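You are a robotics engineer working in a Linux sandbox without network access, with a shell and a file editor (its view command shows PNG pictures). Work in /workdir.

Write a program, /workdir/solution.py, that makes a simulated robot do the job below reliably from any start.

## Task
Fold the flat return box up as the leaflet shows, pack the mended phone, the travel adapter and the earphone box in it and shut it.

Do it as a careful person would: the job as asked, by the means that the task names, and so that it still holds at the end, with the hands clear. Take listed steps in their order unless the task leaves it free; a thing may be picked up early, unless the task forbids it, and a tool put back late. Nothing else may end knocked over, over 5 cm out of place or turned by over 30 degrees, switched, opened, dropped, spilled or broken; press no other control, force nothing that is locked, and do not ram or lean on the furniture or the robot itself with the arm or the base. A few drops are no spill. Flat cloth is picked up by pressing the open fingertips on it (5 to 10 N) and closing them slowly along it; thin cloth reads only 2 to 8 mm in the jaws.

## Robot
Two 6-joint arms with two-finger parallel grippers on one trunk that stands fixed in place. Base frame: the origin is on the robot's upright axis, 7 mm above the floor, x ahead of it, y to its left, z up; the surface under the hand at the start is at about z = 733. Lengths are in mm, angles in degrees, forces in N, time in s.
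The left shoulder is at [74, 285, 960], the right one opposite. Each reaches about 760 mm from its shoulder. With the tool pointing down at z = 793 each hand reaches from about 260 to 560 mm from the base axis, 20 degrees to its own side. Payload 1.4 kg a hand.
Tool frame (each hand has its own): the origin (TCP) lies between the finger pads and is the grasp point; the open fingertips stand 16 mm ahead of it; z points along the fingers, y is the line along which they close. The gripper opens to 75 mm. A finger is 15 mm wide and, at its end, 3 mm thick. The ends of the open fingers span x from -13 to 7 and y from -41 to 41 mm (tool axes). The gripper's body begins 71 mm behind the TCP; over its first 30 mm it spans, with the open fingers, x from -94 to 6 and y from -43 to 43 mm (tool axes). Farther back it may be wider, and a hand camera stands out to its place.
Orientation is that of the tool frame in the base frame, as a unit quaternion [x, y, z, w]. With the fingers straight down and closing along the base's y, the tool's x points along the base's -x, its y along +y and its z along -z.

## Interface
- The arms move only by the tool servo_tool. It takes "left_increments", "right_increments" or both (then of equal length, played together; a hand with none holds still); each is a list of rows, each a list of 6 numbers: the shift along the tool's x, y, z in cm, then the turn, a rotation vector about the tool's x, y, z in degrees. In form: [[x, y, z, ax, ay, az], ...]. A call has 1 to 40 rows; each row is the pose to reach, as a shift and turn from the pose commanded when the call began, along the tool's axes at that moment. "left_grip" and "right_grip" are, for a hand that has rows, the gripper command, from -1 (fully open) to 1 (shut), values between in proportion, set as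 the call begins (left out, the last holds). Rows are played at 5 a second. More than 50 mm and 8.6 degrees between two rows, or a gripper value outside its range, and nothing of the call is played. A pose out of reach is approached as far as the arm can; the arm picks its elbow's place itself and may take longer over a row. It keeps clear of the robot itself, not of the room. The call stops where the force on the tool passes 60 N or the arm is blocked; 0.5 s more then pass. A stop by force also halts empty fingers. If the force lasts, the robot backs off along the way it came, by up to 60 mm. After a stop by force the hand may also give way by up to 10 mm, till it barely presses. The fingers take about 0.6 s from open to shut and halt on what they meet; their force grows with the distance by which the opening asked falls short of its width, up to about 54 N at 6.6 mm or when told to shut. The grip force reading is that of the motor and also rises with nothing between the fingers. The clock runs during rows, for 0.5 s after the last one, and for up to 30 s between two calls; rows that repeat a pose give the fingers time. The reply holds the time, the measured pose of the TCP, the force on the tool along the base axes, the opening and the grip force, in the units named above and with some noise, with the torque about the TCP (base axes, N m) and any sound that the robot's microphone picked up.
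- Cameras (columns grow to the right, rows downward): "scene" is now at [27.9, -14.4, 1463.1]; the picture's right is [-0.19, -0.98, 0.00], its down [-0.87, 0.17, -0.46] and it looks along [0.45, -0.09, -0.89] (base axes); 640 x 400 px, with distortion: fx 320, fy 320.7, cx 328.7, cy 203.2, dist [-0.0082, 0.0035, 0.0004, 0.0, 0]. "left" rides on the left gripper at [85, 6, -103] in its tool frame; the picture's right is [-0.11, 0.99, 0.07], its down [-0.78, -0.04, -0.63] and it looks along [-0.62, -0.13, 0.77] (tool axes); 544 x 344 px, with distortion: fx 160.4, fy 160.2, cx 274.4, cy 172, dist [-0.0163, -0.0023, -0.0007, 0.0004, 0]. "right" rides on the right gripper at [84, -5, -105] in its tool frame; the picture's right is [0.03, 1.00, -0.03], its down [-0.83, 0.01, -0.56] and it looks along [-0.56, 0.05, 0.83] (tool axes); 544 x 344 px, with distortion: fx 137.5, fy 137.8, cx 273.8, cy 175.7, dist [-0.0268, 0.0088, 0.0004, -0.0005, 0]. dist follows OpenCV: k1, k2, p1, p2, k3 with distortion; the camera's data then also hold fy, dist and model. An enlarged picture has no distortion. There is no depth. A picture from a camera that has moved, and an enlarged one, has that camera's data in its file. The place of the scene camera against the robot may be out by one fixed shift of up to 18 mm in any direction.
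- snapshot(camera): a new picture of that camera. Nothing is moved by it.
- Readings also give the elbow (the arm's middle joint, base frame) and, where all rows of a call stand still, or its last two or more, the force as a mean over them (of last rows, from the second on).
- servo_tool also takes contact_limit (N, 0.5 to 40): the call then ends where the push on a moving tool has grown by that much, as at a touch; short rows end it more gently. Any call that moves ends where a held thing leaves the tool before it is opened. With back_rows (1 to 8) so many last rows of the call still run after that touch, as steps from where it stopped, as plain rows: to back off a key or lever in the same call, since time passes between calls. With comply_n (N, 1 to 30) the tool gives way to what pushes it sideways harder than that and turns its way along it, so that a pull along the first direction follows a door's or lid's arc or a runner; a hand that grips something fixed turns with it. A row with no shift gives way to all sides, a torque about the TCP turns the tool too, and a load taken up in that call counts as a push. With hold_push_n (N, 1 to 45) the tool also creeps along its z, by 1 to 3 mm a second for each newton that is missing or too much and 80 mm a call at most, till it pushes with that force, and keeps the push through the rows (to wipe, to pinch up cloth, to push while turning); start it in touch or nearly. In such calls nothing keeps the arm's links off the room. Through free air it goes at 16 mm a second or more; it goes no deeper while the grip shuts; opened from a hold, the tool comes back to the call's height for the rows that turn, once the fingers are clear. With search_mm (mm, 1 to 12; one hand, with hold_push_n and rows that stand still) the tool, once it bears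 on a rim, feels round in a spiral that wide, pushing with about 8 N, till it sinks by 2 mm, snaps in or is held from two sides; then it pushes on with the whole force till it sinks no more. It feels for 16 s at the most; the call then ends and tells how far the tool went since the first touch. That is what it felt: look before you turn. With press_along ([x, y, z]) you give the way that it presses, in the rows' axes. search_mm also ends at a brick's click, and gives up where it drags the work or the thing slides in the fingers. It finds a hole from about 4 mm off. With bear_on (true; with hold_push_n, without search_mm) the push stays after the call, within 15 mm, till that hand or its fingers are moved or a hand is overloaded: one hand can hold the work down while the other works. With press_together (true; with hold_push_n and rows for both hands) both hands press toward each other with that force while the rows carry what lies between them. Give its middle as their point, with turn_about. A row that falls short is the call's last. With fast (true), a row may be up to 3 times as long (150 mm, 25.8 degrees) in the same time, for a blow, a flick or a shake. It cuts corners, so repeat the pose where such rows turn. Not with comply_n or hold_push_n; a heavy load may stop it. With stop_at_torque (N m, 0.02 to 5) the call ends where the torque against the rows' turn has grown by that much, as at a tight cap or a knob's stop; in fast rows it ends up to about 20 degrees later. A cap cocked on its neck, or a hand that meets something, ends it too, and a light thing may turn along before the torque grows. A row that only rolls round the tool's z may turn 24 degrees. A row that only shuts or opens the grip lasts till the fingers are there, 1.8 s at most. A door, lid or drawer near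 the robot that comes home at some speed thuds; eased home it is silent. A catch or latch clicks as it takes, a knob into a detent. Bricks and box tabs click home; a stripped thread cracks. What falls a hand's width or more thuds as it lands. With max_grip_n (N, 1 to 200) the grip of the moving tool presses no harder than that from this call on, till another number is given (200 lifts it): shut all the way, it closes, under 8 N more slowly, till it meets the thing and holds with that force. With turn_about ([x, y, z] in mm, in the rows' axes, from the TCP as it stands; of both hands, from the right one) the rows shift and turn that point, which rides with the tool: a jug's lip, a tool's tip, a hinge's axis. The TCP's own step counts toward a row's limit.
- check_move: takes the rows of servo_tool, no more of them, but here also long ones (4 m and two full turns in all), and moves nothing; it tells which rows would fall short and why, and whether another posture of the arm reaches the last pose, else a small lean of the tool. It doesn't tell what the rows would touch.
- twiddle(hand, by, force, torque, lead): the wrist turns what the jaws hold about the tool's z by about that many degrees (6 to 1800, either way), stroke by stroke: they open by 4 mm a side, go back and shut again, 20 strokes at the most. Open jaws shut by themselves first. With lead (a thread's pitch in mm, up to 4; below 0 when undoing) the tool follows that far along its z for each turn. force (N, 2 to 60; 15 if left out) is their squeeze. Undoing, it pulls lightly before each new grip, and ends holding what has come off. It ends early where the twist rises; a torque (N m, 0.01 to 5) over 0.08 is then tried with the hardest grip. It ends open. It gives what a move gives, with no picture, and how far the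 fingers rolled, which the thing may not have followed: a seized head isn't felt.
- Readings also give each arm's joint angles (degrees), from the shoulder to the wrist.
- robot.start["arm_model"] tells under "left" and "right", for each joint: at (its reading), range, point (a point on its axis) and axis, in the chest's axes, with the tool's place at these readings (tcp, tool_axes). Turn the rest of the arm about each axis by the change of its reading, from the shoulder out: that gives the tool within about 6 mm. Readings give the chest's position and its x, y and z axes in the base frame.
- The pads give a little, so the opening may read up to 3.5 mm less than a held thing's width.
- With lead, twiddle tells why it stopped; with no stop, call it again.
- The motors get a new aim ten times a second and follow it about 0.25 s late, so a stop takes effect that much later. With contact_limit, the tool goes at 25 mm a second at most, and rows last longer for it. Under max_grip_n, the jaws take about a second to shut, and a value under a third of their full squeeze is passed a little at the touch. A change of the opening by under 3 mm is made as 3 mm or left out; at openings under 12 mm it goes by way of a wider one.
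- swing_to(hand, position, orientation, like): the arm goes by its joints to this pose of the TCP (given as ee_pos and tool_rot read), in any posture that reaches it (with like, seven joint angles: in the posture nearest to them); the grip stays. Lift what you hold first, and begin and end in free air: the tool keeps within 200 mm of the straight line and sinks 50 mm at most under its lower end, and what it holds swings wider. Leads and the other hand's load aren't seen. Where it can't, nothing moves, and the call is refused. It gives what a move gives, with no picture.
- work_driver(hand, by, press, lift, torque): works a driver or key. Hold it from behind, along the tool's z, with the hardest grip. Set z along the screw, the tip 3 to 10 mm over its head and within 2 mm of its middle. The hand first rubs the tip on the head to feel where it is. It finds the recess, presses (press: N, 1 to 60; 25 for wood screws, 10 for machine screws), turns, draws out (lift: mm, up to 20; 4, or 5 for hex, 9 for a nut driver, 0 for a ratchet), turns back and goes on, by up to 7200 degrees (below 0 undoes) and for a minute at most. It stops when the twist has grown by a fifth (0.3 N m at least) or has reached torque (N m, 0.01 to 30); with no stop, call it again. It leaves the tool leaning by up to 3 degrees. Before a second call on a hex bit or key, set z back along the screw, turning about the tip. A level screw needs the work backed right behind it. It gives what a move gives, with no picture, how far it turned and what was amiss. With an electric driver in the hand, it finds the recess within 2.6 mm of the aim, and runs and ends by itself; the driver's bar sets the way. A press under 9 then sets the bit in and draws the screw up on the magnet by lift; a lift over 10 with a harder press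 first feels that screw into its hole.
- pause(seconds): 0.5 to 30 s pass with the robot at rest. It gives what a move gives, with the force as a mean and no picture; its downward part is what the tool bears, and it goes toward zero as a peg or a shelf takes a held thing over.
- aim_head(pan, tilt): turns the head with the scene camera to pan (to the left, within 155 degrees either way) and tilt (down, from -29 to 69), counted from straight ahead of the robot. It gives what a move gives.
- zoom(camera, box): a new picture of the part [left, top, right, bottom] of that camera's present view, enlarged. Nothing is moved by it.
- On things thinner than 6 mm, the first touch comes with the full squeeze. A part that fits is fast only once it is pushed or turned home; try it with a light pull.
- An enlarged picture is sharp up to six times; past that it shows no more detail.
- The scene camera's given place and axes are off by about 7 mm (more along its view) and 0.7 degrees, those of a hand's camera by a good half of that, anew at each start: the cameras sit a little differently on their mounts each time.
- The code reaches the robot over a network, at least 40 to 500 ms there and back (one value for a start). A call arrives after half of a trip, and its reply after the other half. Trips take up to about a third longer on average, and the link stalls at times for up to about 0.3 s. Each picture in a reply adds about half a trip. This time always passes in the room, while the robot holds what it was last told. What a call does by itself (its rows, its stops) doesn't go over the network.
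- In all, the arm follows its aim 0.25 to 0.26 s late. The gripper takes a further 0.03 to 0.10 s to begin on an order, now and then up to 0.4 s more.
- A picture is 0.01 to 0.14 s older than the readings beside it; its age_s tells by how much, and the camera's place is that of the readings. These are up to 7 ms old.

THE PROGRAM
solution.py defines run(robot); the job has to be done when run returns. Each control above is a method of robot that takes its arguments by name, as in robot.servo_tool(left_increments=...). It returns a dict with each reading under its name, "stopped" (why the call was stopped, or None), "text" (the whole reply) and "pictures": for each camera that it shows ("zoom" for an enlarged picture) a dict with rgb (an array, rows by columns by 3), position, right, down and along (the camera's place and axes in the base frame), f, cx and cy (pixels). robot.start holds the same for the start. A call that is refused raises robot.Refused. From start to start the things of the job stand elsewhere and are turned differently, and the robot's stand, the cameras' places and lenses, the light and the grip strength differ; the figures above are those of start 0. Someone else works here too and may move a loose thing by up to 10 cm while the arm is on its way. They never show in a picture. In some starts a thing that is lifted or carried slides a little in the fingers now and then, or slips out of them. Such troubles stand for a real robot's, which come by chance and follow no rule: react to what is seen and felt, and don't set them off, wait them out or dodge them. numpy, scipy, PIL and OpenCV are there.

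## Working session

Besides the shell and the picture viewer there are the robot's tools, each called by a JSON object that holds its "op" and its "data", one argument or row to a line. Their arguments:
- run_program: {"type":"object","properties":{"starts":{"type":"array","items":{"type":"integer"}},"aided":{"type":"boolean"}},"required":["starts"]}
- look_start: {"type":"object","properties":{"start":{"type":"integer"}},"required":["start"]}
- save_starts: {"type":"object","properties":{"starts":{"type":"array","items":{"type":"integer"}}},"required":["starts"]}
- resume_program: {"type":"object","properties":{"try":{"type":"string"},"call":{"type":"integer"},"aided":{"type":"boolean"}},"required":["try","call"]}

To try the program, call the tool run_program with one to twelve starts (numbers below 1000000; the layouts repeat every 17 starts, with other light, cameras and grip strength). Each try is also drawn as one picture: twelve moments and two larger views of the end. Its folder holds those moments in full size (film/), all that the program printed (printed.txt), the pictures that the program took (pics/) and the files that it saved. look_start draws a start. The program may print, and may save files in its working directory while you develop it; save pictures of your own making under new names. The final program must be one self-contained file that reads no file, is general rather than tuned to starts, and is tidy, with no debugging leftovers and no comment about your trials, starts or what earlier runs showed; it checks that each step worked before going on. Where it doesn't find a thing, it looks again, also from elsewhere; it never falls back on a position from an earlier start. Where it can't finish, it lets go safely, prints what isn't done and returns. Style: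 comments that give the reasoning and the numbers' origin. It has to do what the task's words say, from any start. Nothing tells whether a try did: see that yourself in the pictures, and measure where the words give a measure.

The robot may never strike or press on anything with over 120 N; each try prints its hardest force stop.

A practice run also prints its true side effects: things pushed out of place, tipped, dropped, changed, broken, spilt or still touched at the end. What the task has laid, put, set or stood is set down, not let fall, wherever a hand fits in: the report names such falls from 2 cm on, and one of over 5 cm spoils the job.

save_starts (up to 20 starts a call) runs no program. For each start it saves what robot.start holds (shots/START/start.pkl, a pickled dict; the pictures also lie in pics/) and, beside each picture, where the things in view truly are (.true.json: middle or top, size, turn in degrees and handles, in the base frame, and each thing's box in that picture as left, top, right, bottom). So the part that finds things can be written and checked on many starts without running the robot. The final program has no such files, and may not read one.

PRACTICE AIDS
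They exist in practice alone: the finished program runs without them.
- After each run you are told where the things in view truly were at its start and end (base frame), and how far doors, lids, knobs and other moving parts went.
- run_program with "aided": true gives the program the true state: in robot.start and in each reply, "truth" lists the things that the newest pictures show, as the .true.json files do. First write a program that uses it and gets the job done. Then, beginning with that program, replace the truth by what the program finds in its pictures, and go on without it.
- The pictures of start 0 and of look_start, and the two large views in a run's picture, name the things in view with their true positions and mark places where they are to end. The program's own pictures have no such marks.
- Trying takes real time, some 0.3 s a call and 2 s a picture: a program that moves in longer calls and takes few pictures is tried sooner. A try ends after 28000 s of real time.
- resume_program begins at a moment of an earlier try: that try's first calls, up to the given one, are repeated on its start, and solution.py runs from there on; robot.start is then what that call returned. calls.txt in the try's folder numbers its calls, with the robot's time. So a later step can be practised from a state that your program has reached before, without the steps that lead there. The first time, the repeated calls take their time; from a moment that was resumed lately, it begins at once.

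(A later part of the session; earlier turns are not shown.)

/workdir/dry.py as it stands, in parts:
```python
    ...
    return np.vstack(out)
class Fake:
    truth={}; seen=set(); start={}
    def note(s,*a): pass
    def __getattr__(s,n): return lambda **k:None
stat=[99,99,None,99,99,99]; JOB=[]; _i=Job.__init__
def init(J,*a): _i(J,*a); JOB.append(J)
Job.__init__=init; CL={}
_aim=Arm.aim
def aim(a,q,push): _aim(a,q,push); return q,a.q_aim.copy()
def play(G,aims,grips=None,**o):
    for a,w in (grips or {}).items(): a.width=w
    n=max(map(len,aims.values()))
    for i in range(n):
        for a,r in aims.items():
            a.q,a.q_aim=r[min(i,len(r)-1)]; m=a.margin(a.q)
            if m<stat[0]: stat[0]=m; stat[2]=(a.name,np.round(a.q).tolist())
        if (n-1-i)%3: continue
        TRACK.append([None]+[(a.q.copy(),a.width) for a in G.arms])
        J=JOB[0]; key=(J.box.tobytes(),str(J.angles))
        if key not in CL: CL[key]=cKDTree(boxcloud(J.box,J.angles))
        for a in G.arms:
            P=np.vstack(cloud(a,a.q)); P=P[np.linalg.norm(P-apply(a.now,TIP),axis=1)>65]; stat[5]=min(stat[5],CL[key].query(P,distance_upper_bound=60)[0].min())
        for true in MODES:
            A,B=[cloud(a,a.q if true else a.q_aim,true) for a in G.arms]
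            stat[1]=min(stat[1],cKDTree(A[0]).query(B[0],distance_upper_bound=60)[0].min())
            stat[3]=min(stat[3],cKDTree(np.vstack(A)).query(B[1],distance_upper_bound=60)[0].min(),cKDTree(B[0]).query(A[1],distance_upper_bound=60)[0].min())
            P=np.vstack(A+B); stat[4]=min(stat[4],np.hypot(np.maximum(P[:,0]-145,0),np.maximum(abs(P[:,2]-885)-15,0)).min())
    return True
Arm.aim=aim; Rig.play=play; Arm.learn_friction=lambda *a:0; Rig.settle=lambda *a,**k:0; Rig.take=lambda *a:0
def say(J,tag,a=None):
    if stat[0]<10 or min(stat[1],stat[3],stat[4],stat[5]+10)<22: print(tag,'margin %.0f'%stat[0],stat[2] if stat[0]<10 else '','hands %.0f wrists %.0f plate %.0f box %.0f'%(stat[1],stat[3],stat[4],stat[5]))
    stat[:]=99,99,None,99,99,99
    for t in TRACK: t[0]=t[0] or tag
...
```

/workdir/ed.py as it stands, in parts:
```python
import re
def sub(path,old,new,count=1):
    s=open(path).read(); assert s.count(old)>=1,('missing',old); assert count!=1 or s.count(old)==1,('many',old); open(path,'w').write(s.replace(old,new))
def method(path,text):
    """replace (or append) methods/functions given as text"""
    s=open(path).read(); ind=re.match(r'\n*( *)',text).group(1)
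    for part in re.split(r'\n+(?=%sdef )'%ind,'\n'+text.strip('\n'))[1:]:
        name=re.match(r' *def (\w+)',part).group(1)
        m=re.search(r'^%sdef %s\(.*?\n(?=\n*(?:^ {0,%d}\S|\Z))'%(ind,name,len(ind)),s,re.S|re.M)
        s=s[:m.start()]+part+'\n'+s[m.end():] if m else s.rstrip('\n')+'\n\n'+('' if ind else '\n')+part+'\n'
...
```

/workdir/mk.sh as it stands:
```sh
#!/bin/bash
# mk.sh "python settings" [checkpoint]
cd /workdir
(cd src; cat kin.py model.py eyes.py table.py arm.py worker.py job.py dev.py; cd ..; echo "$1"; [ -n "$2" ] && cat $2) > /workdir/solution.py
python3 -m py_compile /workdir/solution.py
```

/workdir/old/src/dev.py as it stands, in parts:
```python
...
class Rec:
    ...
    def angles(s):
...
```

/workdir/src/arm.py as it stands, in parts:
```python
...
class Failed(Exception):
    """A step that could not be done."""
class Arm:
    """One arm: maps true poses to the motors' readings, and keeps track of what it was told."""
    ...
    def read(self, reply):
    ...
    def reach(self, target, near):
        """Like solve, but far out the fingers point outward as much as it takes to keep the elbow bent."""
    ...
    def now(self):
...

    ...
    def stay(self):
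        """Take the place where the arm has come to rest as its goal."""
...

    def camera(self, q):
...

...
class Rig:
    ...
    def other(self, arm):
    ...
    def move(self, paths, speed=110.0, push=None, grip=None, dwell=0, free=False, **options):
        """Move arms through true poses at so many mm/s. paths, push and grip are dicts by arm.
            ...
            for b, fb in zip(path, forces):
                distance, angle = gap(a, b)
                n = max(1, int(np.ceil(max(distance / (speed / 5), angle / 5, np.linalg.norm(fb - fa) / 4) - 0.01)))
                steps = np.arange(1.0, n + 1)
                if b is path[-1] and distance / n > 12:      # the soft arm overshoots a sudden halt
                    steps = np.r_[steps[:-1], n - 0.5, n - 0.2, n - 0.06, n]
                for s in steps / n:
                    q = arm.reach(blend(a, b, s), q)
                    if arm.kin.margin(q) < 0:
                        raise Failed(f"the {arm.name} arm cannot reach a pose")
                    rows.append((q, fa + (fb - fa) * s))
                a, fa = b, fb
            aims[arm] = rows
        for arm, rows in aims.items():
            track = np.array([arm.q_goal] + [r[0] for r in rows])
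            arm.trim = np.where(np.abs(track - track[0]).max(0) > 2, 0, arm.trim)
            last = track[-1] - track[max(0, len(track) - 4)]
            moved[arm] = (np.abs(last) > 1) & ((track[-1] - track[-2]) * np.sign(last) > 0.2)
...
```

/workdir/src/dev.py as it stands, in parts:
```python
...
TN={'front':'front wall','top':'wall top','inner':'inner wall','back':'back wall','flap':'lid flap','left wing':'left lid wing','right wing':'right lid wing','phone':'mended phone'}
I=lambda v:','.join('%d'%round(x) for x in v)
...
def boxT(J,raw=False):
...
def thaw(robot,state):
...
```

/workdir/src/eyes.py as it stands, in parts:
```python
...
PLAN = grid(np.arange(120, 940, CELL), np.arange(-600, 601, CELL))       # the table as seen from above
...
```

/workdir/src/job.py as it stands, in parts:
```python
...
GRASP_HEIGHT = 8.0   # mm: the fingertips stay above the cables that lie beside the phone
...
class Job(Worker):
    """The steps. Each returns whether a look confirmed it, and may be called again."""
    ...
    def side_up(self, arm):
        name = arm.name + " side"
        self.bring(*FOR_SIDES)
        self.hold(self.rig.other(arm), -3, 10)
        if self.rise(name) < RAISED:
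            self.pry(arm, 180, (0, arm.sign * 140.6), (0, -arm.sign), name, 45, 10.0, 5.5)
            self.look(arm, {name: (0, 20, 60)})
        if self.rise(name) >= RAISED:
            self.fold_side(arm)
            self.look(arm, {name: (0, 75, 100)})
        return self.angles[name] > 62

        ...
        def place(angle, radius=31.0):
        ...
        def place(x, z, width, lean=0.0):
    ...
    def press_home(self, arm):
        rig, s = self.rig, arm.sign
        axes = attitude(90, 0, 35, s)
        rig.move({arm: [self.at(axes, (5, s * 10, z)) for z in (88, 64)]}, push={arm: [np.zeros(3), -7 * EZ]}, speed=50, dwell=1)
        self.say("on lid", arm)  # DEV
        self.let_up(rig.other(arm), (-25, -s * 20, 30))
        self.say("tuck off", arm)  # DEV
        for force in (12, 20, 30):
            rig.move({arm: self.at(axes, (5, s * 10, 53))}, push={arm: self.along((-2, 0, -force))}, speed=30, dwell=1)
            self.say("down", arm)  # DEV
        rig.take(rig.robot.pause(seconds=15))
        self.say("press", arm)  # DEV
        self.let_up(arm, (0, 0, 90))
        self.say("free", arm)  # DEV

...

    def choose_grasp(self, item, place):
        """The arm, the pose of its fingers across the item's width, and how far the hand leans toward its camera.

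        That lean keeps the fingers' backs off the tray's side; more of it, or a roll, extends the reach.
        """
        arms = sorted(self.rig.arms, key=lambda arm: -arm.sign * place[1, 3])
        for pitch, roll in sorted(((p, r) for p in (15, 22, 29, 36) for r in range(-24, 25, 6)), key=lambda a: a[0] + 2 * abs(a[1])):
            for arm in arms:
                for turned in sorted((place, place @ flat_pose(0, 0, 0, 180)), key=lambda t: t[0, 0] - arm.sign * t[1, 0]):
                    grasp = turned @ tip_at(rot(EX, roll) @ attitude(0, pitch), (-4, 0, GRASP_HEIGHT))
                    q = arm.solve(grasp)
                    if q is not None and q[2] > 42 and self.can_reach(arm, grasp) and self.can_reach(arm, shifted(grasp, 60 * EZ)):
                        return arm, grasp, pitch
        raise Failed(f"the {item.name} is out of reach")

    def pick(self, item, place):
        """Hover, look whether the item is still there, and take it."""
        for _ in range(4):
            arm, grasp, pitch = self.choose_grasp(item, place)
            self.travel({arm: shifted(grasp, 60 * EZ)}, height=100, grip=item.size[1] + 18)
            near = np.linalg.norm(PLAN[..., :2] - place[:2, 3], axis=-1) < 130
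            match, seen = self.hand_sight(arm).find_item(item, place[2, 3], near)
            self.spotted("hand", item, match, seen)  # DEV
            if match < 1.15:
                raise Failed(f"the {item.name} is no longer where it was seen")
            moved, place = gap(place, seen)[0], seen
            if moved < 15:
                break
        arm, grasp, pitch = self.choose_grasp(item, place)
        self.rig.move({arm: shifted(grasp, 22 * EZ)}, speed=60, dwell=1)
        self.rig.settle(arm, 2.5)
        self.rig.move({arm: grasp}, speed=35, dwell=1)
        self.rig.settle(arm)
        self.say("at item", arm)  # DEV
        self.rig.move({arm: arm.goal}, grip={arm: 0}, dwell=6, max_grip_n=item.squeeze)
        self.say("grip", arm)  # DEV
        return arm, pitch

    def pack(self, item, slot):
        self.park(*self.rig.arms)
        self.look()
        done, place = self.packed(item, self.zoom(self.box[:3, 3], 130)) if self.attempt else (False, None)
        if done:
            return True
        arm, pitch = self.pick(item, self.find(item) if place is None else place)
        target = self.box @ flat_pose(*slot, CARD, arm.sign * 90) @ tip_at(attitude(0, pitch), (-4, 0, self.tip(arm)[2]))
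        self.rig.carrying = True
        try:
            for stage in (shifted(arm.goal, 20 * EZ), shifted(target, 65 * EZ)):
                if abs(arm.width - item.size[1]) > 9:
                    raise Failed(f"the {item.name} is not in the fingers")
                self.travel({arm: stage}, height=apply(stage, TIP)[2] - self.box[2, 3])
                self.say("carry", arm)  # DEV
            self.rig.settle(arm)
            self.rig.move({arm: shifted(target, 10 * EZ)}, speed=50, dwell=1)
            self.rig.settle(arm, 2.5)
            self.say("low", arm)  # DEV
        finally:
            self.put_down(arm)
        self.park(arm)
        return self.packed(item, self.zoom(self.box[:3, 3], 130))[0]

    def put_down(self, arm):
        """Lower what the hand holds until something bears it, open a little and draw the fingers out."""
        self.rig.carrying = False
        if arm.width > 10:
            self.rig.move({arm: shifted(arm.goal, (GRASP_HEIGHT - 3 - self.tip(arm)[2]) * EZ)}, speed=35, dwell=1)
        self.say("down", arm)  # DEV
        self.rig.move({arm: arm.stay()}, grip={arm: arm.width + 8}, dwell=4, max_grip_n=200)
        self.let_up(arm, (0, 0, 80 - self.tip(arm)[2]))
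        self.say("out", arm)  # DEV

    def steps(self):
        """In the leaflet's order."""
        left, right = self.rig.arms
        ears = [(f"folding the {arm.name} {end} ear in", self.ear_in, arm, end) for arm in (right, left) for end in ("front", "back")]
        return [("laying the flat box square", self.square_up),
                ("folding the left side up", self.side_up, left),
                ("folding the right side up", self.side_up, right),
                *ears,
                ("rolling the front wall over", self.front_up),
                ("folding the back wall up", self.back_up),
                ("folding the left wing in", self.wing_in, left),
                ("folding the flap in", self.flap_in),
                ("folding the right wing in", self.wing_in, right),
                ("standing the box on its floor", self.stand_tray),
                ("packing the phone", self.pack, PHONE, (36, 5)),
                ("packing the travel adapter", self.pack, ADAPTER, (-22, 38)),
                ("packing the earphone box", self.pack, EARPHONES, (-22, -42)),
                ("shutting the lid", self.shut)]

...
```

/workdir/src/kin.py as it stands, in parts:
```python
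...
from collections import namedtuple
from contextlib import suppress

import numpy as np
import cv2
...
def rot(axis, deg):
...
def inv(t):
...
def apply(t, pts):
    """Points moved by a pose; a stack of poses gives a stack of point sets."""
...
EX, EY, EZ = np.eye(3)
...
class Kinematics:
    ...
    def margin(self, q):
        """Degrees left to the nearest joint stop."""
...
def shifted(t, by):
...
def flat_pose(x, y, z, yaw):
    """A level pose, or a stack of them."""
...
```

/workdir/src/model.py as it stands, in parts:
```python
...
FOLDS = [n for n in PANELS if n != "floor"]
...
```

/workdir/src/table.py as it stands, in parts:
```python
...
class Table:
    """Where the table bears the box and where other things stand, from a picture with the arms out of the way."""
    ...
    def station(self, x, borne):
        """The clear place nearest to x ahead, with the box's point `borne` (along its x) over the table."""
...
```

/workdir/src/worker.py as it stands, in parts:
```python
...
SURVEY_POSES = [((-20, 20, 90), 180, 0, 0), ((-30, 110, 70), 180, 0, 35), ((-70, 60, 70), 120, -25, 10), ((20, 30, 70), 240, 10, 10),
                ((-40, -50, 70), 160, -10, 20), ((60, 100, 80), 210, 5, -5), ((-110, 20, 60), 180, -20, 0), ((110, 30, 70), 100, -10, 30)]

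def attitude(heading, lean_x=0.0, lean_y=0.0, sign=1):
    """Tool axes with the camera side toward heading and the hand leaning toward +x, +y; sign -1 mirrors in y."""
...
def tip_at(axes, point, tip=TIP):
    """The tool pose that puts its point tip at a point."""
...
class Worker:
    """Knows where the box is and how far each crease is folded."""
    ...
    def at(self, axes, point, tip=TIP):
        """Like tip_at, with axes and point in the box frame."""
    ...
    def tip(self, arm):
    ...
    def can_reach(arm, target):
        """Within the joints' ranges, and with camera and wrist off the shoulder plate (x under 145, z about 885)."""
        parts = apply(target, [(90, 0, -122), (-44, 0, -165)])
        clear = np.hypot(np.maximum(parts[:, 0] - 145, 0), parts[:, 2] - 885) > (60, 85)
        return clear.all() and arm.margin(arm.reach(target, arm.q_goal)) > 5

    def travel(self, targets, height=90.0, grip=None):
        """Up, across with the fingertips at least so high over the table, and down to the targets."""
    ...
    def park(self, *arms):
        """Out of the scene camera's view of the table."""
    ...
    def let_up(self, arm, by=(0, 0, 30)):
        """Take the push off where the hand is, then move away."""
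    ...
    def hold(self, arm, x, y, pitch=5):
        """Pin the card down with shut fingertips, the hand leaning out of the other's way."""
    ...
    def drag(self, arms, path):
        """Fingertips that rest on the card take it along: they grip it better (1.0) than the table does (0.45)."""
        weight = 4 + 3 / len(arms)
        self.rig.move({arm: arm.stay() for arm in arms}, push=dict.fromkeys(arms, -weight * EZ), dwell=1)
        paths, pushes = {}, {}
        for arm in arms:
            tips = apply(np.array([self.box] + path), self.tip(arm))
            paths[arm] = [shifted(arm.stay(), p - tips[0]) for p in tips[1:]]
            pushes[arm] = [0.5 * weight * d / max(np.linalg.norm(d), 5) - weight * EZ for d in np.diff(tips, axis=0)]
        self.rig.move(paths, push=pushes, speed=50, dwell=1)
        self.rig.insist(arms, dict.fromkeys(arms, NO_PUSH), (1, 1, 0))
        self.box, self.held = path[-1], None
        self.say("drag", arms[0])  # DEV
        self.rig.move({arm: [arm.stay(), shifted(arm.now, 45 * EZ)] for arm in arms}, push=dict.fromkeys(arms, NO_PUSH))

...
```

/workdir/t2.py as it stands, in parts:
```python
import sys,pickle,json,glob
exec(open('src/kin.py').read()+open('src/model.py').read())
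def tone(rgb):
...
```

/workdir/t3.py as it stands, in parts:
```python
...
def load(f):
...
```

```bash
cd /workdir && python3 - <<'E'
s=open('dry.py').read()
a=s.index('class Fake:'); b=s.index('stat=[99')
s=s[:a]+'''class Fake:
    truth={}; seen=set(); Refused=KeyError
    def __init__(s,n):
        import glob,json
        s.start=pickle.load(open(f'/workdir/shots/{n}/start.pkl','rb')); s.T={t['name']:t for f in glob.glob(f'/workdir/shots/{n}/pics/*.true.json') for t in json.load(open(f))['things']}
    def note(s,*a): pass
    def __getattr__(s,n): return lambda **k:None
'''+s[b:]
s=s.replace("a.width=w\n","a.width=w if o.get('max_grip_n',200)==200 else ITEM.size[1]\n")
a=s.index('def say(')
s=s[:a]+'''LIM=float(os.environ.get('LIM',16)); OFF=np.array(eval(os.environ.get('OFF','0,0')))
def say(J,tag,a=None):
    x=['margin %.0f %s'%(stat[0],stat[2])]*int(stat[0]<5)+['%s %.0f'%(n,stat[i]) for n,i,k in(('hands',1,0),('wrists',3,0),('plate',4,0),('box',5,14)) if stat[i]+k<LIM]
    if x: print(' ',STEP,tag,*x)
    stat[:]=99,99,None,99,99,99
Worker.say=say
class S:
    def __init__(s,J): s.J=J
    def find_item(s,it,z,w):
        global ITEM; ITEM=it; t=s.J.robot.T[TN.get(it.name,it.name)]; return 2,flat_pose(*t['centre'][:2],z,t['yaw'])
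def look(J,arm=None,folds=None):
    J.angles.update({n:f[1] for n,f in (folds or {}).items()}); return J.angles
def find_blank(J):
    J.park(*J.rig.arms)
    if J.table: return
    b=J.robot.T['flat return box']; J.box=flat_pose(*b['centre'],b['yaw']+90); J.table=T=Table.__new__(Table); T.taken=PLAN[...,0]*0
    T.station=lambda x,b:np.array([max(x,float(os.environ.get('EDGE',0))-b),-10.])+OFF
def calibrate(J,poses):
    for arm in J.rig.arms:
        k=0
        for point,*turn in poses:
            target=tip_at(attitude(*turn, arm.sign), J.box[:3, 3] + np.multiply(point, (1, arm.sign, 1)))
            if J.can_reach(arm,target): J.rig.move({arm:target},speed=160); k+=1; J.say('cal%d'%k)
        if k<len(poses): print('  poses',k,len(poses))
        J.park(arm)
Worker.look=look; Worker.find_blank=find_blank; Worker.calibrate=calibrate; Worker.zoom=Worker.hand_sight=lambda J,*a:S(J); Job.packed=lambda *a:(True,None)
_s=Arm.solve
def solve(a,t,near=None):
    global LASTP; q=_s(a,t,near); LASTP=(a.name,np.round(t[:3,3]),q if q is None else np.round(q)); return q
Arm.solve=solve
if __name__=='__main__':
    which=eval(sys.argv[1])
    for n in sys.argv[2:]:
        print('layout',n); JOB.clear(); J=Job(Fake(n))
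        try:
            for STEP,(what,f,*a) in enumerate(J.steps()):
                if STEP in which: f(*a)
                elif STEP==0: J.find_blank(); J.box=flat_pose(*J.table.station(420,-100),J.box[2,3],0); stat[:]=99,99,None,99,99,99
                elif STEP==12: J.angles.update(dict.fromkeys(FOLDS,88),back=42,lid=0,flap=53,rock=0)
        except Failed as e: print(STEP,e,[f.name+':%d'%f.lineno for f in traceback.extract_tb(sys.exc_info()[2])][1:-1],LASTP)
'''
open('dry.py','w').write(s)
E
time python3 dry.py "range(20)" 4; time python3 dry.py "(0,13,14,15)" 0 1 2 3 5 6 7 8 9 10 11 12 13 14 15 16 | tr '\n' ';' | sed 's/layout/\n/g'
```

```text
layout 4

 0;Traceback (most recent call last):
  File "/workdir/dry.py", line 97, in <module>
    if STEP in which: f(*a)
                      ~^^^^
  File "<string>", line 1059, in square_up
  File "<string>", line 1006, in drag
  File "<string>", line 118, in shifted
  File "<string>", line 33, in pose
ValueError: could not broadcast input array from shape (4,3) into shape (3,)

real	0m2.783s
user	0m2.510s
sys	0m0.195s
Traceback (most recent call last):
  File "/workdir/dry.py", line 97, in <module>
    if STEP in which: f(*a)
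                      ~^^^^
  File "<string>", line 1059, in square_up
  File "<string>", line 1006, in drag
  File "<string>", line 118, in shifted
  File "<string>", line 33, in pose
ValueError: could not broadcast input array from shape (4,3) into shape (3,)

real	0m2.562s
user	0m2.655s
sys	0m0.074s
```

```bash
cd /workdir && PYTHONPATH=. python3 - <<'E'
from ed import *
sub('src/worker.py','tips = apply(np.array([self.box] + path), self.tip(arm))','tips = [apply(t, self.tip(arm)) for t in [self.box] + path]')
E
./mk.sh "LAST=0"; time python3 dry.py "range(20)" 4; time python3 dry.py "(0,13,14,15)" 0 1 2 3 5 6 7 8 9 10 11 12 13 14 15 16 | tr '\n' ';' | sed 's/layout/\n/g'
```

```text
layout 4
  poses 7 8
  poses 7 8
  1 side hands 13
  2 side hands 13
  4 ear hands 2 wrists 3
  4 ear free hands 2 wrists 3
  5 ear wrists 9
  5 ear free wrists 9
  6 ear hands 2
  6 ear free hands 2
  7 pry wrists 16
  7 front up plate 10
  8 rock box 1
  8 rocked box 1
  11 hold hands 14
  12 righted box 1
  12 drag box 1

 0;  poses 7 8;  poses 7 8;Traceback (most recent call last):
  File "/workdir/dry.py", line 97, in <module>
    if STEP in which: f(*a)
                      ~^^^^
  File "<string>", line 1446, in pack
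  File "<string>", line 1389, in find
AttributeError: 'Table' object has no attribute 'top'

real	0m26.488s
user	0m26.544s
sys	0m0.074s
Traceback (most recent call last):
  File "/workdir/dry.py", line 97, in <module>
    if STEP in which: f(*a)
                      ~^^^^
  File "<string>", line 1446, in pack
  File "<string>", line 1389, in find
AttributeError: 'Table' object has no attribute 'top'

real	0m5.531s
user	0m5.640s
sys	0m0.077s
```

```bash
cd /workdir && PYTHONPATH=. python3 - <<'E'
from ed import *
sub('dry.py','T.taken=PLAN[...,0]*0','T.top=T.taken=PLAN[...,0]*0')
sub('src/job.py','''        self.hold(self.rig.other(arm), -3, 10)
        self.fold_ear''','''        self.hold(self.rig.other(arm), -3, 35)
        self.fold_ear''')
sub('src/worker.py','((-110, 20, 60), 180, -20, 0)','((-80, 20, 60), 170, -18, 0)')
E
./mk.sh "LAST=0"; (python3 dry.py "(3,4,5,6,13,14,15,16)" 4 & python3 dry.py "(0,13,14,15)" 0 1 2 3 5 6 7 8 9 10 11 12 13 14 15 16 | tr '\n' ';' | sed 's/layout/\n/g' > /tmp/o.txt; wait; cat /tmp/o.txt)
```

```text
layout 4
  15 out box 2
  16 stop box 1
  16 tuck box 1
  16 tuck box 0
  16 tuck box 2
  16 tuck box 2
  16 on lid hands 13

 0;  15 out box 2;
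 1;  poses 1 2;  poses 1 2;  13 at item box 2;  13 grip box 2;  15 out box 2;
 2;  15 out box 2;
 3;  15 out box 2;
 5;  13 at item box 1;  15 out box 2;
 6;  14 down box 1;  15 out box 2;
 7;  14 down box 1;  15 at item box 2;  15 grip box 2;  15 carry box 2;
 8;  15 out box 2;
 9;  0 park margin 5 ('left', [41.0, 10.0, 87.0, 83.0, 90.0, 40.0]);  15 out box 2;
 10;  15 out box 2;
 11;  15 out box 2;
 12;14 the right arm cannot reach a pose ['pack:1453', 'travel:956'] ('right', array([ 592., -258.,  841.]), array([  5.,  60.,  43.,  71., 106., 108.]));
 13;  15 out box 2;
 14;
 15;  13 at item box 1;  13 grip box 2;  13 carry box 1;14 the travel adapter is out of reach ['pack:1446', 'pick:1420'] ('left', array([ 265., -367.,  766.]), None);
 16;  15 out box 2;
```

```bash
cd /workdir && PYTHONPATH=. python3 - <<'E'
from ed import *
sub('src/arm.py','''                    if arm.kin.margin(q) < 0:
''','''                    if arm.kin.margin(q) < (0 if s == 1 else -20):       # on the way, a joint may wait at its stop
''')
method('src/job.py','''
    def choose_grasp(self, item, place):
        """The arm, the pose of its fingers across the item's width, and how far the hand leans toward its camera.

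        About 15 degrees of that lean will keep the fingers' backs off the tray's side; more, or a roll, extends the reach.
        """
        def off_box(grasp):
            x, y, z = apply(inv(self.box) @ grasp, [(90, 0, -122), (-95, 40, -60), (-95, -40, -60), (0, 45, -60), (0, -45, -60)]).T
            return not np.any((np.abs(y) < 105) & (np.abs(x - 75) < 165) & (z < np.interp(x, (70, 190), (65, 180))))

        arms = sorted(self.rig.arms, key=lambda arm: -arm.sign * place[1, 3])
        leans = sorted(product((0, 8, 15, 22, 29, 36), range(-24, 25, 6)), key=lambda a: abs(a[0] - 16) + 2 * abs(a[1]))
        for arm, (pitch, roll) in product(arms, leans):
            for turned in sorted((place, place @ flat_pose(0, 0, 0, 180)), key=lambda t: t[0, 0] - arm.sign * t[1, 0]):
                grasp = turned @ tip_at(rot(EX, roll) @ attitude(0, pitch), (-4, 0, GRASP_HEIGHT))
                q = arm.solve(grasp)
                if q is not None and q[2] > 42 and off_box(grasp) and all(self.can_reach(arm, shifted(grasp, h * EZ)) for h in (0, 70)):
                    return arm, grasp, pitch
        raise Failed(f"the {item.name} is out of reach")
''')
sub('src/kin.py','from contextlib import suppress\n','from contextlib import suppress\nfrom itertools import product\n')
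sub('src/job.py','self.travel({arm: shifted(grasp, 60 * EZ)}, height=100,','self.travel({arm: shifted(grasp, 70 * EZ)}, height=0,')
sub('src/job.py','tip_at(attitude(0, pitch), (-4, 0, self.tip(arm)[2]))','tip_at(attitude(0, np.clip(pitch, 12, 22)), (-4, 0, GRASP_HEIGHT))')
sub('src/job.py','(36, 5)','(38, 8)'); sub('src/job.py','(-22, 38)','(-19, 34)'); sub('src/job.py','(-22, -42)','(-19, -45)'); sub('src/job.py','arm.width + 8','arm.width + 7')
sub('src/worker.py','> (60, 85)','> (50, 85)')
sub('src/job.py','''        axes = attitude(90, 0, 35, s)
        rig.move({arm: [self.at(axes, (5, s * 10, z)) for z in (88, 64)]}''','''        axes = attitude(90, 0, 35, s)
        rig.move({arm: [self.at(axes, (5, s * 16, z)) for z in (88, 64)]}''')
sub('src/job.py','(5, s * 10, 53)','(5, s * 16, 53)')
sub('src/job.py','for force in (12, 20, 30):','for force in (12, 20, 26):')
E
./mk.sh "LAST=7"; (python3 dry.py "(13,14,15)" 0 1 2 3 4 5 6 7 | tr '\n' ';' | sed 's/layout/\n/g' & python3 dry.py "(13,14,15)" 8 9 10 11 12 13 14 15 16 | tr '\n' ';' | sed 's/layout/\n/g' > /tmp/o.txt; wait; cat /tmp/o.txt) | grep -v '^ *[0-9]*;$'
```

```text
 1;  13 at item box 1;  13 grip box 2;
 5;  13 at item box 1;  13 carry box 2;
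 7;  14 carry box 1;
 9;  0 park margin 5 ('left', [41.0, 10.0, 87.0, 83.0, 90.0, 40.0]);
 12;14 the right arm cannot reach a pose ['pack:1458', 'travel:957'] ('right', array([ 592., -258.,  841.]), array([  5.,  60.,  43.,  71., 106., 108.]));
 14;  15 out box 2;
 15;  13 at item box 1;
```

{"op": "run_program", "data": {
  "starts": [21,27],
  "aided": true
}}

```text
start 21: the program ran to its end; ended at 563 s after 276 calls; force stops 0; side effects: none; picture: runs/048_start21/film.png
truly, at the start (base frame, mm): flat return box middle [418.0, -38.0, 739.0], turned -88.0 degrees; mended phone middle [517.0, 209.0, 746.0], turned -16.0 degrees; flat return box inside top [419.0, -38.0, 741.0], turned -88.0 degrees; travel adapter middle [469.0, -274.0, 749.0], turned 77.0 degrees; earphone box middle [380.0, -263.0, 748.0], turned -22.0 degrees; flat return box left front ear middle [316.0, 74.0, 739.0], turned to -0.0 degrees (shut 90.0, open 0.0); flat return box inner wall middle [266.0, -43.0, 739.0], turned to -0.0 degrees (shut 90.0, open 0.0); flat return box wall top middle [294.0, -42.0, 739.0], turned to -0.0 degrees (shut 90.0, open 0.0); flat return box front wall middle [322.0, -41.0, 739.0], turned to -0.0 degrees (shut 90.0, open 0.0); flat return box left side middle [414.0, 78.0, 739.0], turned to 0.0 degrees (shut 90.0, open 0.0); flat return box right front ear middle [324.0, -157.0, 739.0], turned to -0.0 degrees (shut 90.0, open 0.0); flat return box right side middle [422.0, -154.0, 739.0], turned to 0.0 degrees (shut 90.0, open 0.0); flat return box left back ear middle [509.0, 81.0, 739.0], turned to 0.0 degrees (shut 90.0, open 0.0); blue charging lead middle [332.0, 285.0, 740.0]; narrow blue plug middle [436.0,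 229.0, 742.0], turned -77.0 degrees; flat return box back wall middle [514.0, -35.0, 739.0], turned to -0.0 degrees (shut 90.0, open 0.0)
truly, at the end (base frame, mm): flat return box middle [453.0, -13.0, 739.0], turned -92.0 degrees; mended phone middle [517.0, 209.0, 746.0], turned -16.0 degrees; flat return box inside top [455.0, -14.0, 741.0], turned -92.0 degrees; travel adapter middle [469.0, -274.0, 749.0], turned 77.0 degrees; earphone box middle [380.0, -263.0, 748.0], turned -22.0 degrees; blue charging lead middle [332.0, 285.0, 740.0]; green charging lead middle [353.0, 463.0, 740.0]; narrow green plug middle [426.0, 401.0, 742.0], turned -122.0 degrees; wide blue plug middle [431.0, 330.0, 742.0], turned -89.0 degrees; wide green plug middle [474.0, 462.0, 742.0], turned -86.0 degrees; narrow blue plug middle [436.0, 229.0, 742.0], turned -77.0 degrees; flat return box right front ear middle [379.0, -76.0, 767.0], turned to 84.4 degrees (shut 90.0, open 0.0); flat return box right side middle [449.0, -108.0, 764.0], turned to 82.8 degrees (shut 90.0, open 0.0); flat return box left front ear middle [384.0, 55.0, 767.0], turned to 82.9 degrees (shut 90.0, open 0.0); flat return box inner wall middle [361.0, -10.0, 806.0], turned to 35.9 degrees (shut 90.0, open 0.0); flat return box wall top middle [351.0, -10.0, 782.0], turned to 28.5 degrees (shut 90.0, open 0.0)
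truly, parts that move: flat return box left front ear turns from 90 (shut) to 0 (open) degrees: -0 at the start, -12.1 to 143.7 on the way, 82.9 at the end; flat return box inner wall turns from 90 (shut) to 0 (open) degrees: -0 at the start, -0.2 to 69.6 on the way, 35.9 at the end; flat return box wall top turns from 90 (shut) to 0 (open) degrees: -0 at the start, -0.4 to 52.8 on the way, 28.5 at the end; flat return box front wall turns from 90 (shut) to 0 (open) degrees: -0 at the start, -0 to 93.5 on the way, 64 at the end; flat return box left side turns from 90 (shut) to 0 (open) degrees: 0 at the start, 0 to 140.4 on the way, 83.5 at the end; flat return box right front ear turns from 90 (shut) to 0 (open) degrees: -0 at the start, -9 to 145.4 on the way, 84.4 at the end; flat return box right side turns from 90 (shut) to 0 (open) degrees: 0 at the start, 0 to 138.9 on the way, 82.8 at the end; flat return box left back ear turns from 90 (shut) to 0 (open) degrees: 0 at the start, -12.1 to 153.1 on the way, 88.9 at the end

start 27: the program ran to its end; ended at 575 s after 251 calls; force stops 0; side effects: none; picture: runs/048_start27/film.png
truly, at the start (base frame, mm): flat return box middle [434.0, -66.0, 748.0], turned 84.0 degrees; mended phone middle [362.0, 169.0, 755.0], turned 157.0 degrees; flat return box inside top [432.0, -66.0, 750.0], turned 84.0 degrees; travel adapter middle [319.0, -244.0, 757.0], turned -5.0 degrees; earphone box middle [388.0, -363.0, 757.0], turned 171.0 degrees; flat return box right lid wing middle [257.0, 60.0, 748.0], turned to 0.0 degrees (shut 90.0, open 0.0); flat return box right back ear middle [352.0, 60.0, 748.0], turned to 0.0 degrees (shut 90.0, open 0.0); flat return box lid middle [248.0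, -45.0, 748.0], turned to -0.0 degrees (shut 90.0, open 0.0); flat return box back wall middle [338.0, -55.0, 748.0], turned to -0.0 degrees (shut 90.0, open 0.0); flat return box lid flap middle [162.0, -36.0, 748.0], turned to -0.0 degrees (shut 90.0, open 0.0); flat return box left back ear middle [326.0, -171.0, 748.0], turned to 0.0 degrees (shut 90.0, open 0.0); flat return box left lid wing middle [233.0, -150.0, 748.0], turned to 0.0 degrees (shut 90.0, open 0.0); flat return box right side middle [447.0, 50.0, 748.0], turned to 0.0 degrees (shut 90.0, open 0.0); flat return box left side middle [421.0, -181.0, 748.0], turned to 0.0 degrees (shut 90.0, open 0.0); narrow blue plug middle [417.0, 205.0, 750.0], turned -117.0 degrees; blue charging lead middle [318.0, 275.0, 749.0]
truly, at the end (base frame, mm): flat return box middle [404.0, -67.0, 748.0], turned -91.0 degrees; mended phone middle [361.0, 202.0, 755.0], turned -169.0 degrees; flat return box inside top [406.0, -67.0, 750.0], turned -91.0 degrees; travel adapter middle [316.0, -244.0, 757.0], turned 0.0 degrees; earphone box middle [388.0, -363.0, 757.0], turned 171.0 degrees; blue charging lead middle [318.0, 278.0, 749.0]; flat return box right front ear middle [332.0, -134.0, 779.0], turned to 85.8 degrees (shut 90.0, open 0.0); flat return box right side middle [402.0, -164.0, 772.0], turned to 75.5 degrees (shut 90.0, open 0.0); flat return box left front ear middle [335.0, 5.0, 779.0], turned to 83.8 degrees (shut 90.0, open 0.0); narrow blue plug middle [424.0, 233.0, 750.0], turned -102.0 degrees; flat return box left side middle [407.0, 31.0, 772.0], turned to 75.4 degrees (shut 90.0, open 0.0); flat return box inner wall middle [258.0, -63.0, 775.0], turned to 0.3 degrees (shut 90.0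, open 0.0); wide blue plug middle [417.0, 336.0, 751.0], turned -62.0 degrees; flat return box wall top middle [282.0, -64.0, 760.0], turned to 18.7 degrees (shut 90.0, open 0.0); flat return box front wall middle [309.0, -64.0, 753.0], turned to 12.4 degrees (shut 90.0, open 0.0); flat return box right back ear middle [472.0, -139.0, 779.0], turned to 87.6 degrees (shut 90.0, open 0.0)
truly, parts that move: flat return box right lid wing turns from 90 (shut) to 0 (open) degrees: 0 at the start, 0 to 0 on the way, 0 at the end; flat return box right back ear turns from 90 (shut) to 0 (open) degrees: 0 at the start, -8.1 to 150.7 on the way, 87.6 at the end; flat return box lid turns from 90 (shut) to 0 (open) degrees: -0 at the start, -0 to -0 on the way, 0 at the end; flat return box back wall turns from 90 (shut) to 0 (open) degrees: -0 at the start, -0 to -0 on the way, -0 at the end; flat return box lid flap turns from 90 (shut) to 0 (open) degrees: -0 at the start, -0 to -0 on the way, -0 at the end; flat return box left back ear turns from 90 (shut) to 0 (open) degrees: 0 at the start, -7.6 to 152.6 on the way, 88.8 at the end; flat return box left lid wing turns from 90 (shut) to 0 (open) degrees: 0 at the start, 0 to 0.1 on the way, 0.1 at the end; flat return box right side turns from 90 (shut) to 0 (open) degrees: 0 at the start, 0 to 138.5 on the way, 75.5 at the end
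```

```bash
cd /workdir; for d in runs/048*; do echo $d; grep -v '^[0-9]*  \(park\|open\|let go\|side free\|ear free\)' $d/notes.txt | cut -c1-150; done
```

```text
runs/048_start21
0  # 0 square_up 430,-50,0
4 blank 406,-44,753 1 off -12,-6,16
8 left [0.5,0.5] [-1.3,-0.6,0.9,-7.2,-3.1,-1.3,-26.5,-4.2,28.0]
13 right [0.3,0.4] [-0.1,-0.1,0.2,-1.6,0.4,-1.2,-17.9,-7.4,20.1]
15  look 0.00 1,0,0
17  look 0.01 1,0,0
22  drag l 1,78,5 F -1,-2,7 BOX -15,-26,1 
24 LOOK! 0.19 2,6,2
25  look 0.01 2,0,0
27  look 0.01 1,-1,0
30  drag l -1,76,5 F -4,-1,6 BOX -11,-20,0 
32  look 0.01 1,0,0
34  look 0.01 1,0,0
39  drag l 3,80,5 F -1,-2,6 BOX -8,-16,0 
41  look 0.01 1,-1,0
43  look 0.01 1,-1,0
48  drag l 1,78,5 F -2,-2,7 BOX -6,-14,0 
50  look 0.01 1,0,0
52  look 0.01 1,0,0
57  drag l 4,81,5 F 0,-2,7 BOX -4,-12,0 
59  look 0.01 1,0,0
61  look 0.01 1,0,0
66  drag l 1,77,5 F 0,-1,6 BOX -2,-10,0 
68  look 0.01 1,-1,0
70  look 0.01 1,0,0
75  drag l 1,78,5 F -1,-2,7 BOX -2,-10,0 
77  look 0.01 1,0,0
79  look 0.01 1,0,0
84  drag l 1,80,5 F 0,-2,7 BOX -1,-9,0 
86  look 0.01 1,0,0
90 blank 427,-13,753 0 off -12,-6,15
106 left [2.3,1.0,1.4,1.7,2.0,0.9,1.8,2.5] [-1.4,0.4,2.5,-9.4,-3.6,-1.4,-26.3,-6.7,34.3]
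123 right [0.6,0.8,0.4,0.3,1.3,1.2,0.5,0.6] [-0.2,-0.4,0.2,-1.5,0.5,-1.4,-14.7,-3.2,16.4]
125  look 0.00 0,0,0
125  # 1 side_up 428,-13,0
128  hold r -9,-10,0 F 0,-9,31 
129  look 0.01 1,0,0
135  pry l 2,83,41 F 0,0,-1 w14 ls=4 
138  look 0.01 2,0,0 ls 7/4
138 AGAIN side_up it did not hold
144  pry l 0,123,36 F -1,5,0 w14 ls=59 
147  look 0.01 1,-1,0 ls 27/29
149  side l 1,66,27 F -3,5,7 w14 ls=138 lfe=-6 lbe=-6 
153  look 0.01 2,0,0 ls 83/83
153  # 2 side_up 429,-16,0
157  hold l -6,10,0 F 0,11,32 
158  look 0.01 2,0,0
164  pry r -1,-86,42 F 0,0,-1 w14 rs=5 
167  look 0.01 2,-1,0 rs 1/5
167 AGAIN side_up it did not hold
173  pry r -1,-130,35 F 0,-6,0 w14 rs=49 
176  look 0.01 2,-1,0 rs 15/21
178  side r -2,-70,25 F -3,-6,7 w14 rs=137 rfe=-3 rbe=-3 
182  look 0.01 1,-1,0 rs 83/82
182  # 3 ear_in 430,-18,0
186  hold l -7,36,0 F -1,12,33 
187  look 0.01 1,0,0
189  ear r -46,-73,37 F -3,-1,1 rfe=145 
193  look 0.01 2,0,-1 rs 77/77 rfe 84/84
193  # 4 ear_in 430,-19,-1
195  ear r 51,-76,38 F 4,1,1 rs=80 rbe=151 BOX -3,-1,0 
199  look 0.01 2,-1,0 rs 75/76 rbe 90/88
199  # 5 ear_in 429,-21,-1
203  hold r -9,-36,1 F 1,-7,32 
204  look 0.01 2,0,0
206  ear l -42,72,38 F -3,0,0 lfe=144 
210  look 0.01 2,1,0 ls 77/79 lfe 78/83
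210  # 6 ear_in 429,-19,-1
212  ear l 50,73,38 F 2,-1,1 ls=86 lbe=153 
216  look 0.01 1,1,0 ls 81/80 lbe 89/89
216  # 7 front_up 428,-18,0
220  hold r 12,-27,0 F 0,-7,31 
221  look 0.01 1,0,0
227  pry l -100,48,97 F 0,-1,-1 w14 
230  look 0.01 1,1,-1 front 0/1 inner 1/-0
230 AGAIN front_up it did not hold
236  pry l -98,48,98 F 0,-1,-1 w14 
239  look 0.01 0,1,0 front 0/-0 inner 2/1
239 AGAIN front_up it did not hold
245  pry l -118,54,89 F -3,1,-1 w14 front=40 top=39 inner=10 
248 LOOK! 0.01 1,1,-1 front 12/14 inner 21/0
250  front up l -93,52,76 F -3,1,-1 front=63 top=29 inner=5 
260  roll l -54,33,57 F -7,1,20 w10 front=93 top=46 inner=44 ls=82 lfe=110 rs=82 rfe=110 
263  above r -69,-51,67 F -1,-1,0 top=44 lfe=98 rfe=99 
265  press r -67,-52,56 F 0,-3,16 top=47 inner=46 rfe=96 
266  press r -69,-54,53 F 0,-3,25 
267  press r -71,-56,48 F 1,-2,32 top=50 inner=42 
268  press r -71,-56,46 F -1,-3,42 top=53 inner=39 
269  pressed r -69,-57,76 F -1,0,-1 top=49 lfe=96 
272  off l -61,26,128 F -1,0,0 w40 front=64 top=31 lfe=85 rfe=85 BOX 9,-1,0 
274 LOOK! 0.01 0,-1,0 ls 84/84 lfe 75/83 rs 83/83 rfe 61/84 front 53/64 top 34/28 inner 27/36
274 AGAIN front_up it did not hold
274 GAVE UP 7 rolling the front wall over
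276  end 
runs/048_start27
0  # 0 square_up 430,-50,0
4 blank 434,-63,767 173 off 0,3,21
8 left [0.4,0.4] [0.4,-0.4,-0.2,1.6,1.6,-0.9,7.9,0.6,26.0]
13 right [0.4,0.4] [0.1,-0.7,0.6,-1.5,1.7,-2.0,1.8,3.1,15.8]
15  look 0.01 1,0,0
17  look 0.01 1,0,0
22  drag l 29,-75,7 F -1,-2,4 BOX 5,-1,10 
24 LOOK! 0.16 1,4,-2
25  look 0.01 0,0,0
27  look 0.01 0,0,0
31  drag l 73,-42,6 F 3,4,5 BOX -4,4,12 
33 LOOK! 0.38 0,3,-3
34  look 0.01 0,0,0
36  look 0.00 0,0,0
41  drag l 86,6,5 F 0,4,2 BOX -7,-7,14 phone@265,164,8 y81 t0 
43 LOOK! 0.40 -2,4,-5
44  look 0.01 0,0,1
46  look 0.00 1,0,1
51  drag l 62,59,6 F -3,4,7 BOX -1,-9,22 phone@208,182,8 y-232 t0 ta@-210,20,10 y-63 t0 
53 LOOK! 0.45 7,10,-14
54  look 0.01 -1,0,0
56  look 0.01 -1,0,0
61  drag l 51,68,6 F -2,2,7 BOX 5,-5,17 
63 LOOK! 0.43 0,7,-9
64  look 0.01 -1,0,1
66  look 0.01 -1,0,1
70  drag l 22,79,5 F -6,0,6 BOX 5,-1,16 
72 LOOK! 0.39 1,-4,-8
73  look 0.01 0,0,0
75  look 0.01 0,0,0
80  drag l 10,83,5 F -3,1,5 BOX 5,-1,6 
82  look 0.01 0,0,0
84  look 0.01 0,-1,0
89  drag l 2,83,6 F -4,2,6 BOX 2,0,4 
91  look 0.01 0,-1,0
95 blank 405,-41,767 3 off -1,2,21
111 left [0.8,1.1,0.6,0.6,1.2,0.9,0.8,2.2] [-0.1,-0.4,0.1,2.3,1.3,-1.5,9.8,-4.6,15.4]
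128 right [0.7,0.9,0.3,0.2,1.4,1.2,0.5,0.5] [0.4,-0.8,0.9,-2.7,1.9,-2.0,-3.0,6.3,21.4]
130  look 0.00 1,0,0
130  # 1 side_up 406,-41,4
133  hold r 26,2,2 F -1,-8,30 
134  look 0.01 1,0,0
136  drag r 29,2,6 F -1,-4,6 
138  look 0.00 0,0,0
141  hold r -7,-10,1 F -2,-7,30 
142  look 0.01 0,0,0
148  pry l 0,129,34 F -1,7,0 w13 ls=45 
151  look 0.01 0,0,0 ls 17/19
153  side l -4,67,23 F -2,4,5 w14 ls=137 lfe=-5 lbe=-5 
157  look 0.01 0,0,0 ls 83/82
157  # 2 side_up 410,-5,3
161  hold l -10,12,-4 F 2,6,29 
162  look 0.01 0,1,0
168  pry r -1,-128,34 F 0,-7,1 w13 rs=44 
171  look 0.01 1,1,0 rs 13/18
173  side r -1,-69,23 F -2,-4,7 w14 rs=138 rfe=-5 rbe=-5 
177  look 0.01 1,0,0 rs 82/82
177  # 3 ear_in 411,-3,3
181  hold l -8,40,-3 F 2,6,28 
182  look 0.01 1,0,0
184  ear r -43,-73,36 F -2,0,1 rs=78 rfe=148 
188  look 0.03 1,1,0 rs 77/77 rfe 84/86
188  # 4 ear_in 411,-3,3
190  ear r 50,-74,38 F 2,1,1 rs=80 rbe=151 
194  look 0.01 2,1,1 rs 74/76 rbe 92/88
194  # 5 ear_in 411,-4,3
198  hold r -7,-33,2 F 0,-8,31 BOX -3,0,-1 
199  look 0.01 2,0,1
201  ear l -47,74,37 F -3,0,0 ls=78 lfe=145 
205  look 0.02 1,0,0 ls 76/76 lfe 88/84
205  # 6 ear_in 409,-3,3
207  ear l 49,75,38 F 2,-1,0 lbe=153 
211  look 0.01 2,2,1 ls 78/75 lbe 90/89
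211  # 7 front_up 410,0,4
215  hold r 26,3,2 F -2,-10,30 
216  look 0.01 1,1,0
220  drag r 31,0,5 F 3,1,5 
222  look 0.01 1,1,1
225  hold r 17,-30,2 F -2,-8,30 
226  look 0.01 1,1,1
232  pry l -106,57,87 F 1,-2,0 w14 BOX 4,-2,-2 
235  look 0.01 0,1,0 front 0/0 inner 1/1
235 AGAIN front_up it did not hold
241  pry l -119,58,82 F -1,-1,0 w14 front=33 top=43 inner=12 BOX 5,-2,-1 
244 LOOK! 0.01 0,1,0 front 8/11 inner 23/-0
245 STOP None ["row 5 (row 5: the arm would meet the robot's body; short by 14.0 mm and 1.0 degrees)"]
245 AT front_up:1092 roll_front:1210 travel:957 move:764 play:733
246 STOP None ["row 1 (row 1: the arm would meet the robot's body; short by 6.0 mm and 1.0 degrees)"]
246 AGAIN front_up a move was cut short: out of reach
247 STOP None ["row 2 (row 2: the arm would meet the robot's body; short by 20.0 mm and 1.0 degrees)"]
247 AT front_up:1092 roll_front:1210 travel:957 move:764 play:733
248 STOP None ["row 1 (row 1: the arm would meet the robot's body; short by 8.0 mm and 1.0 degrees)"]
248 AGAIN front_up a move was cut short: out of reach
248 GAVE UP 7 rolling the front wall over
251 STOP None ["row 17 (row 17: the arm would meet the robot's body; short by 19.0 mm and 6.0 degrees)"]
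251 EXC Failed('a move was cut short: out of reach') run:1586 main:1583 park:962 travel:957 move:764 play:733
```

```bash
cd /workdir && ls runs/048_start21/ck* && cat > exp/f1.py <<'E'
def main(robot):
    J,_=thaw(robot,STATE); G=J.rig; a=G.right
    for ax,w in ((attitude(180,0,20,-1),0),(attitude(180,0,0,-1),0),(attitude(180,0,0,-1),50),(attitude(90,0,30,-1),50)):
        J.box=boxT(J); J.travel({a:J.at(ax,(-20,-30,20))},height=20,grip=w); G.move({a:J.at(ax,(-20,-30,0))},speed=40,dwell=1)
        for N in (7,20):
            for d in (-EY,EY):
                G.move({a:a.stay()},push={a:-N*EZ},dwell=1); b=boxT(J); h=a.stay()
                G.move({a:shifted(h,d*(30+1.8*N))},speed=50)
                robot.note(w,N,'tip',I(a.now[:3,3]-h[:3,3]),'box',I(boxT(J)[:2,3]-b[:2,3]),'F',a.force)
        J.let_up(a)
E
./mk.sh "$(cat exp/f1.py)" runs/048_start21/ck_01_125.txt; python3 - <<'E'
import pickle,numpy as np
for n,k,r,i in pickle.load(open('/workdir/runs/048_start27/log.pkl','rb')):
    if i in(242,245,246,247,248,251): print(i,r['left_ee_pos'],r['left_tool_rot'],r['left_joint angles'],r['right_ee_pos'],[k for k in r if 'reach' in k])
E
```

```text
runs/048_start21/ck_01_125.txt
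runs/048_start21/ck_02_153.txt
runs/048_start21/ck_03_182.txt
runs/048_start21/ck_04_193.txt
runs/048_start21/ck_05_199.txt
runs/048_start21/ck_06_210.txt
runs/048_start21/ck_07_216.txt
242 [268.4, -2.8, 867.0] [0.662, 0.705, -0.119, 0.225] [55.3, 9.9, 0.0, 122.9, 18.7, 82.3, -29.2] [433.4, -96.3, 758.2] []
245 [220.0, 2.4, 785.6] [0.668, 0.698, -0.085, 0.245] [65.2, 17.0, 0.0, 138.8, -5.8, 91.1, -22.7] [433.2, -96.2, 758.2] ['left hand out of reach, approached as far as the arm can']
246 [222.5, -0.6, 786.7] [0.664, 0.697, -0.086, 0.255] [65.1, 17.0, 0.0, 138.9, -7.1, 91.5, -22.5] [433.2, -96.2, 758.2] ['left hand out of reach, approached as far as the arm can']
247 [222.1, -0.8, 787.1] [0.662, 0.7, -0.081, 0.257] [65.6, 17.0, 0.0, 138.9, -7.0, 92.4, -21.9] [433.1, -96.2, 758.2] ['left hand out of reach, approached as far as the arm can']
248 [222.4, -0.9, 787.2] [0.661, 0.7, -0.081, 0.258] [65.6, 17.0, 0.0, 138.9, -7.1, 92.4, -21.9] [433.1, -96.2, 758.2] ['left hand out of reach, approached as far as the arm can']
251 [220.6, 180.4, 903.0] [0.253, 0.952, -0.053, 0.162] [36.2, -23.3, 0.0, 140.5, 43.2, 91.1, 6.2] [270.0, -317.7, 906.4] ['left hand out of reach, approached as far as the arm can']
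```

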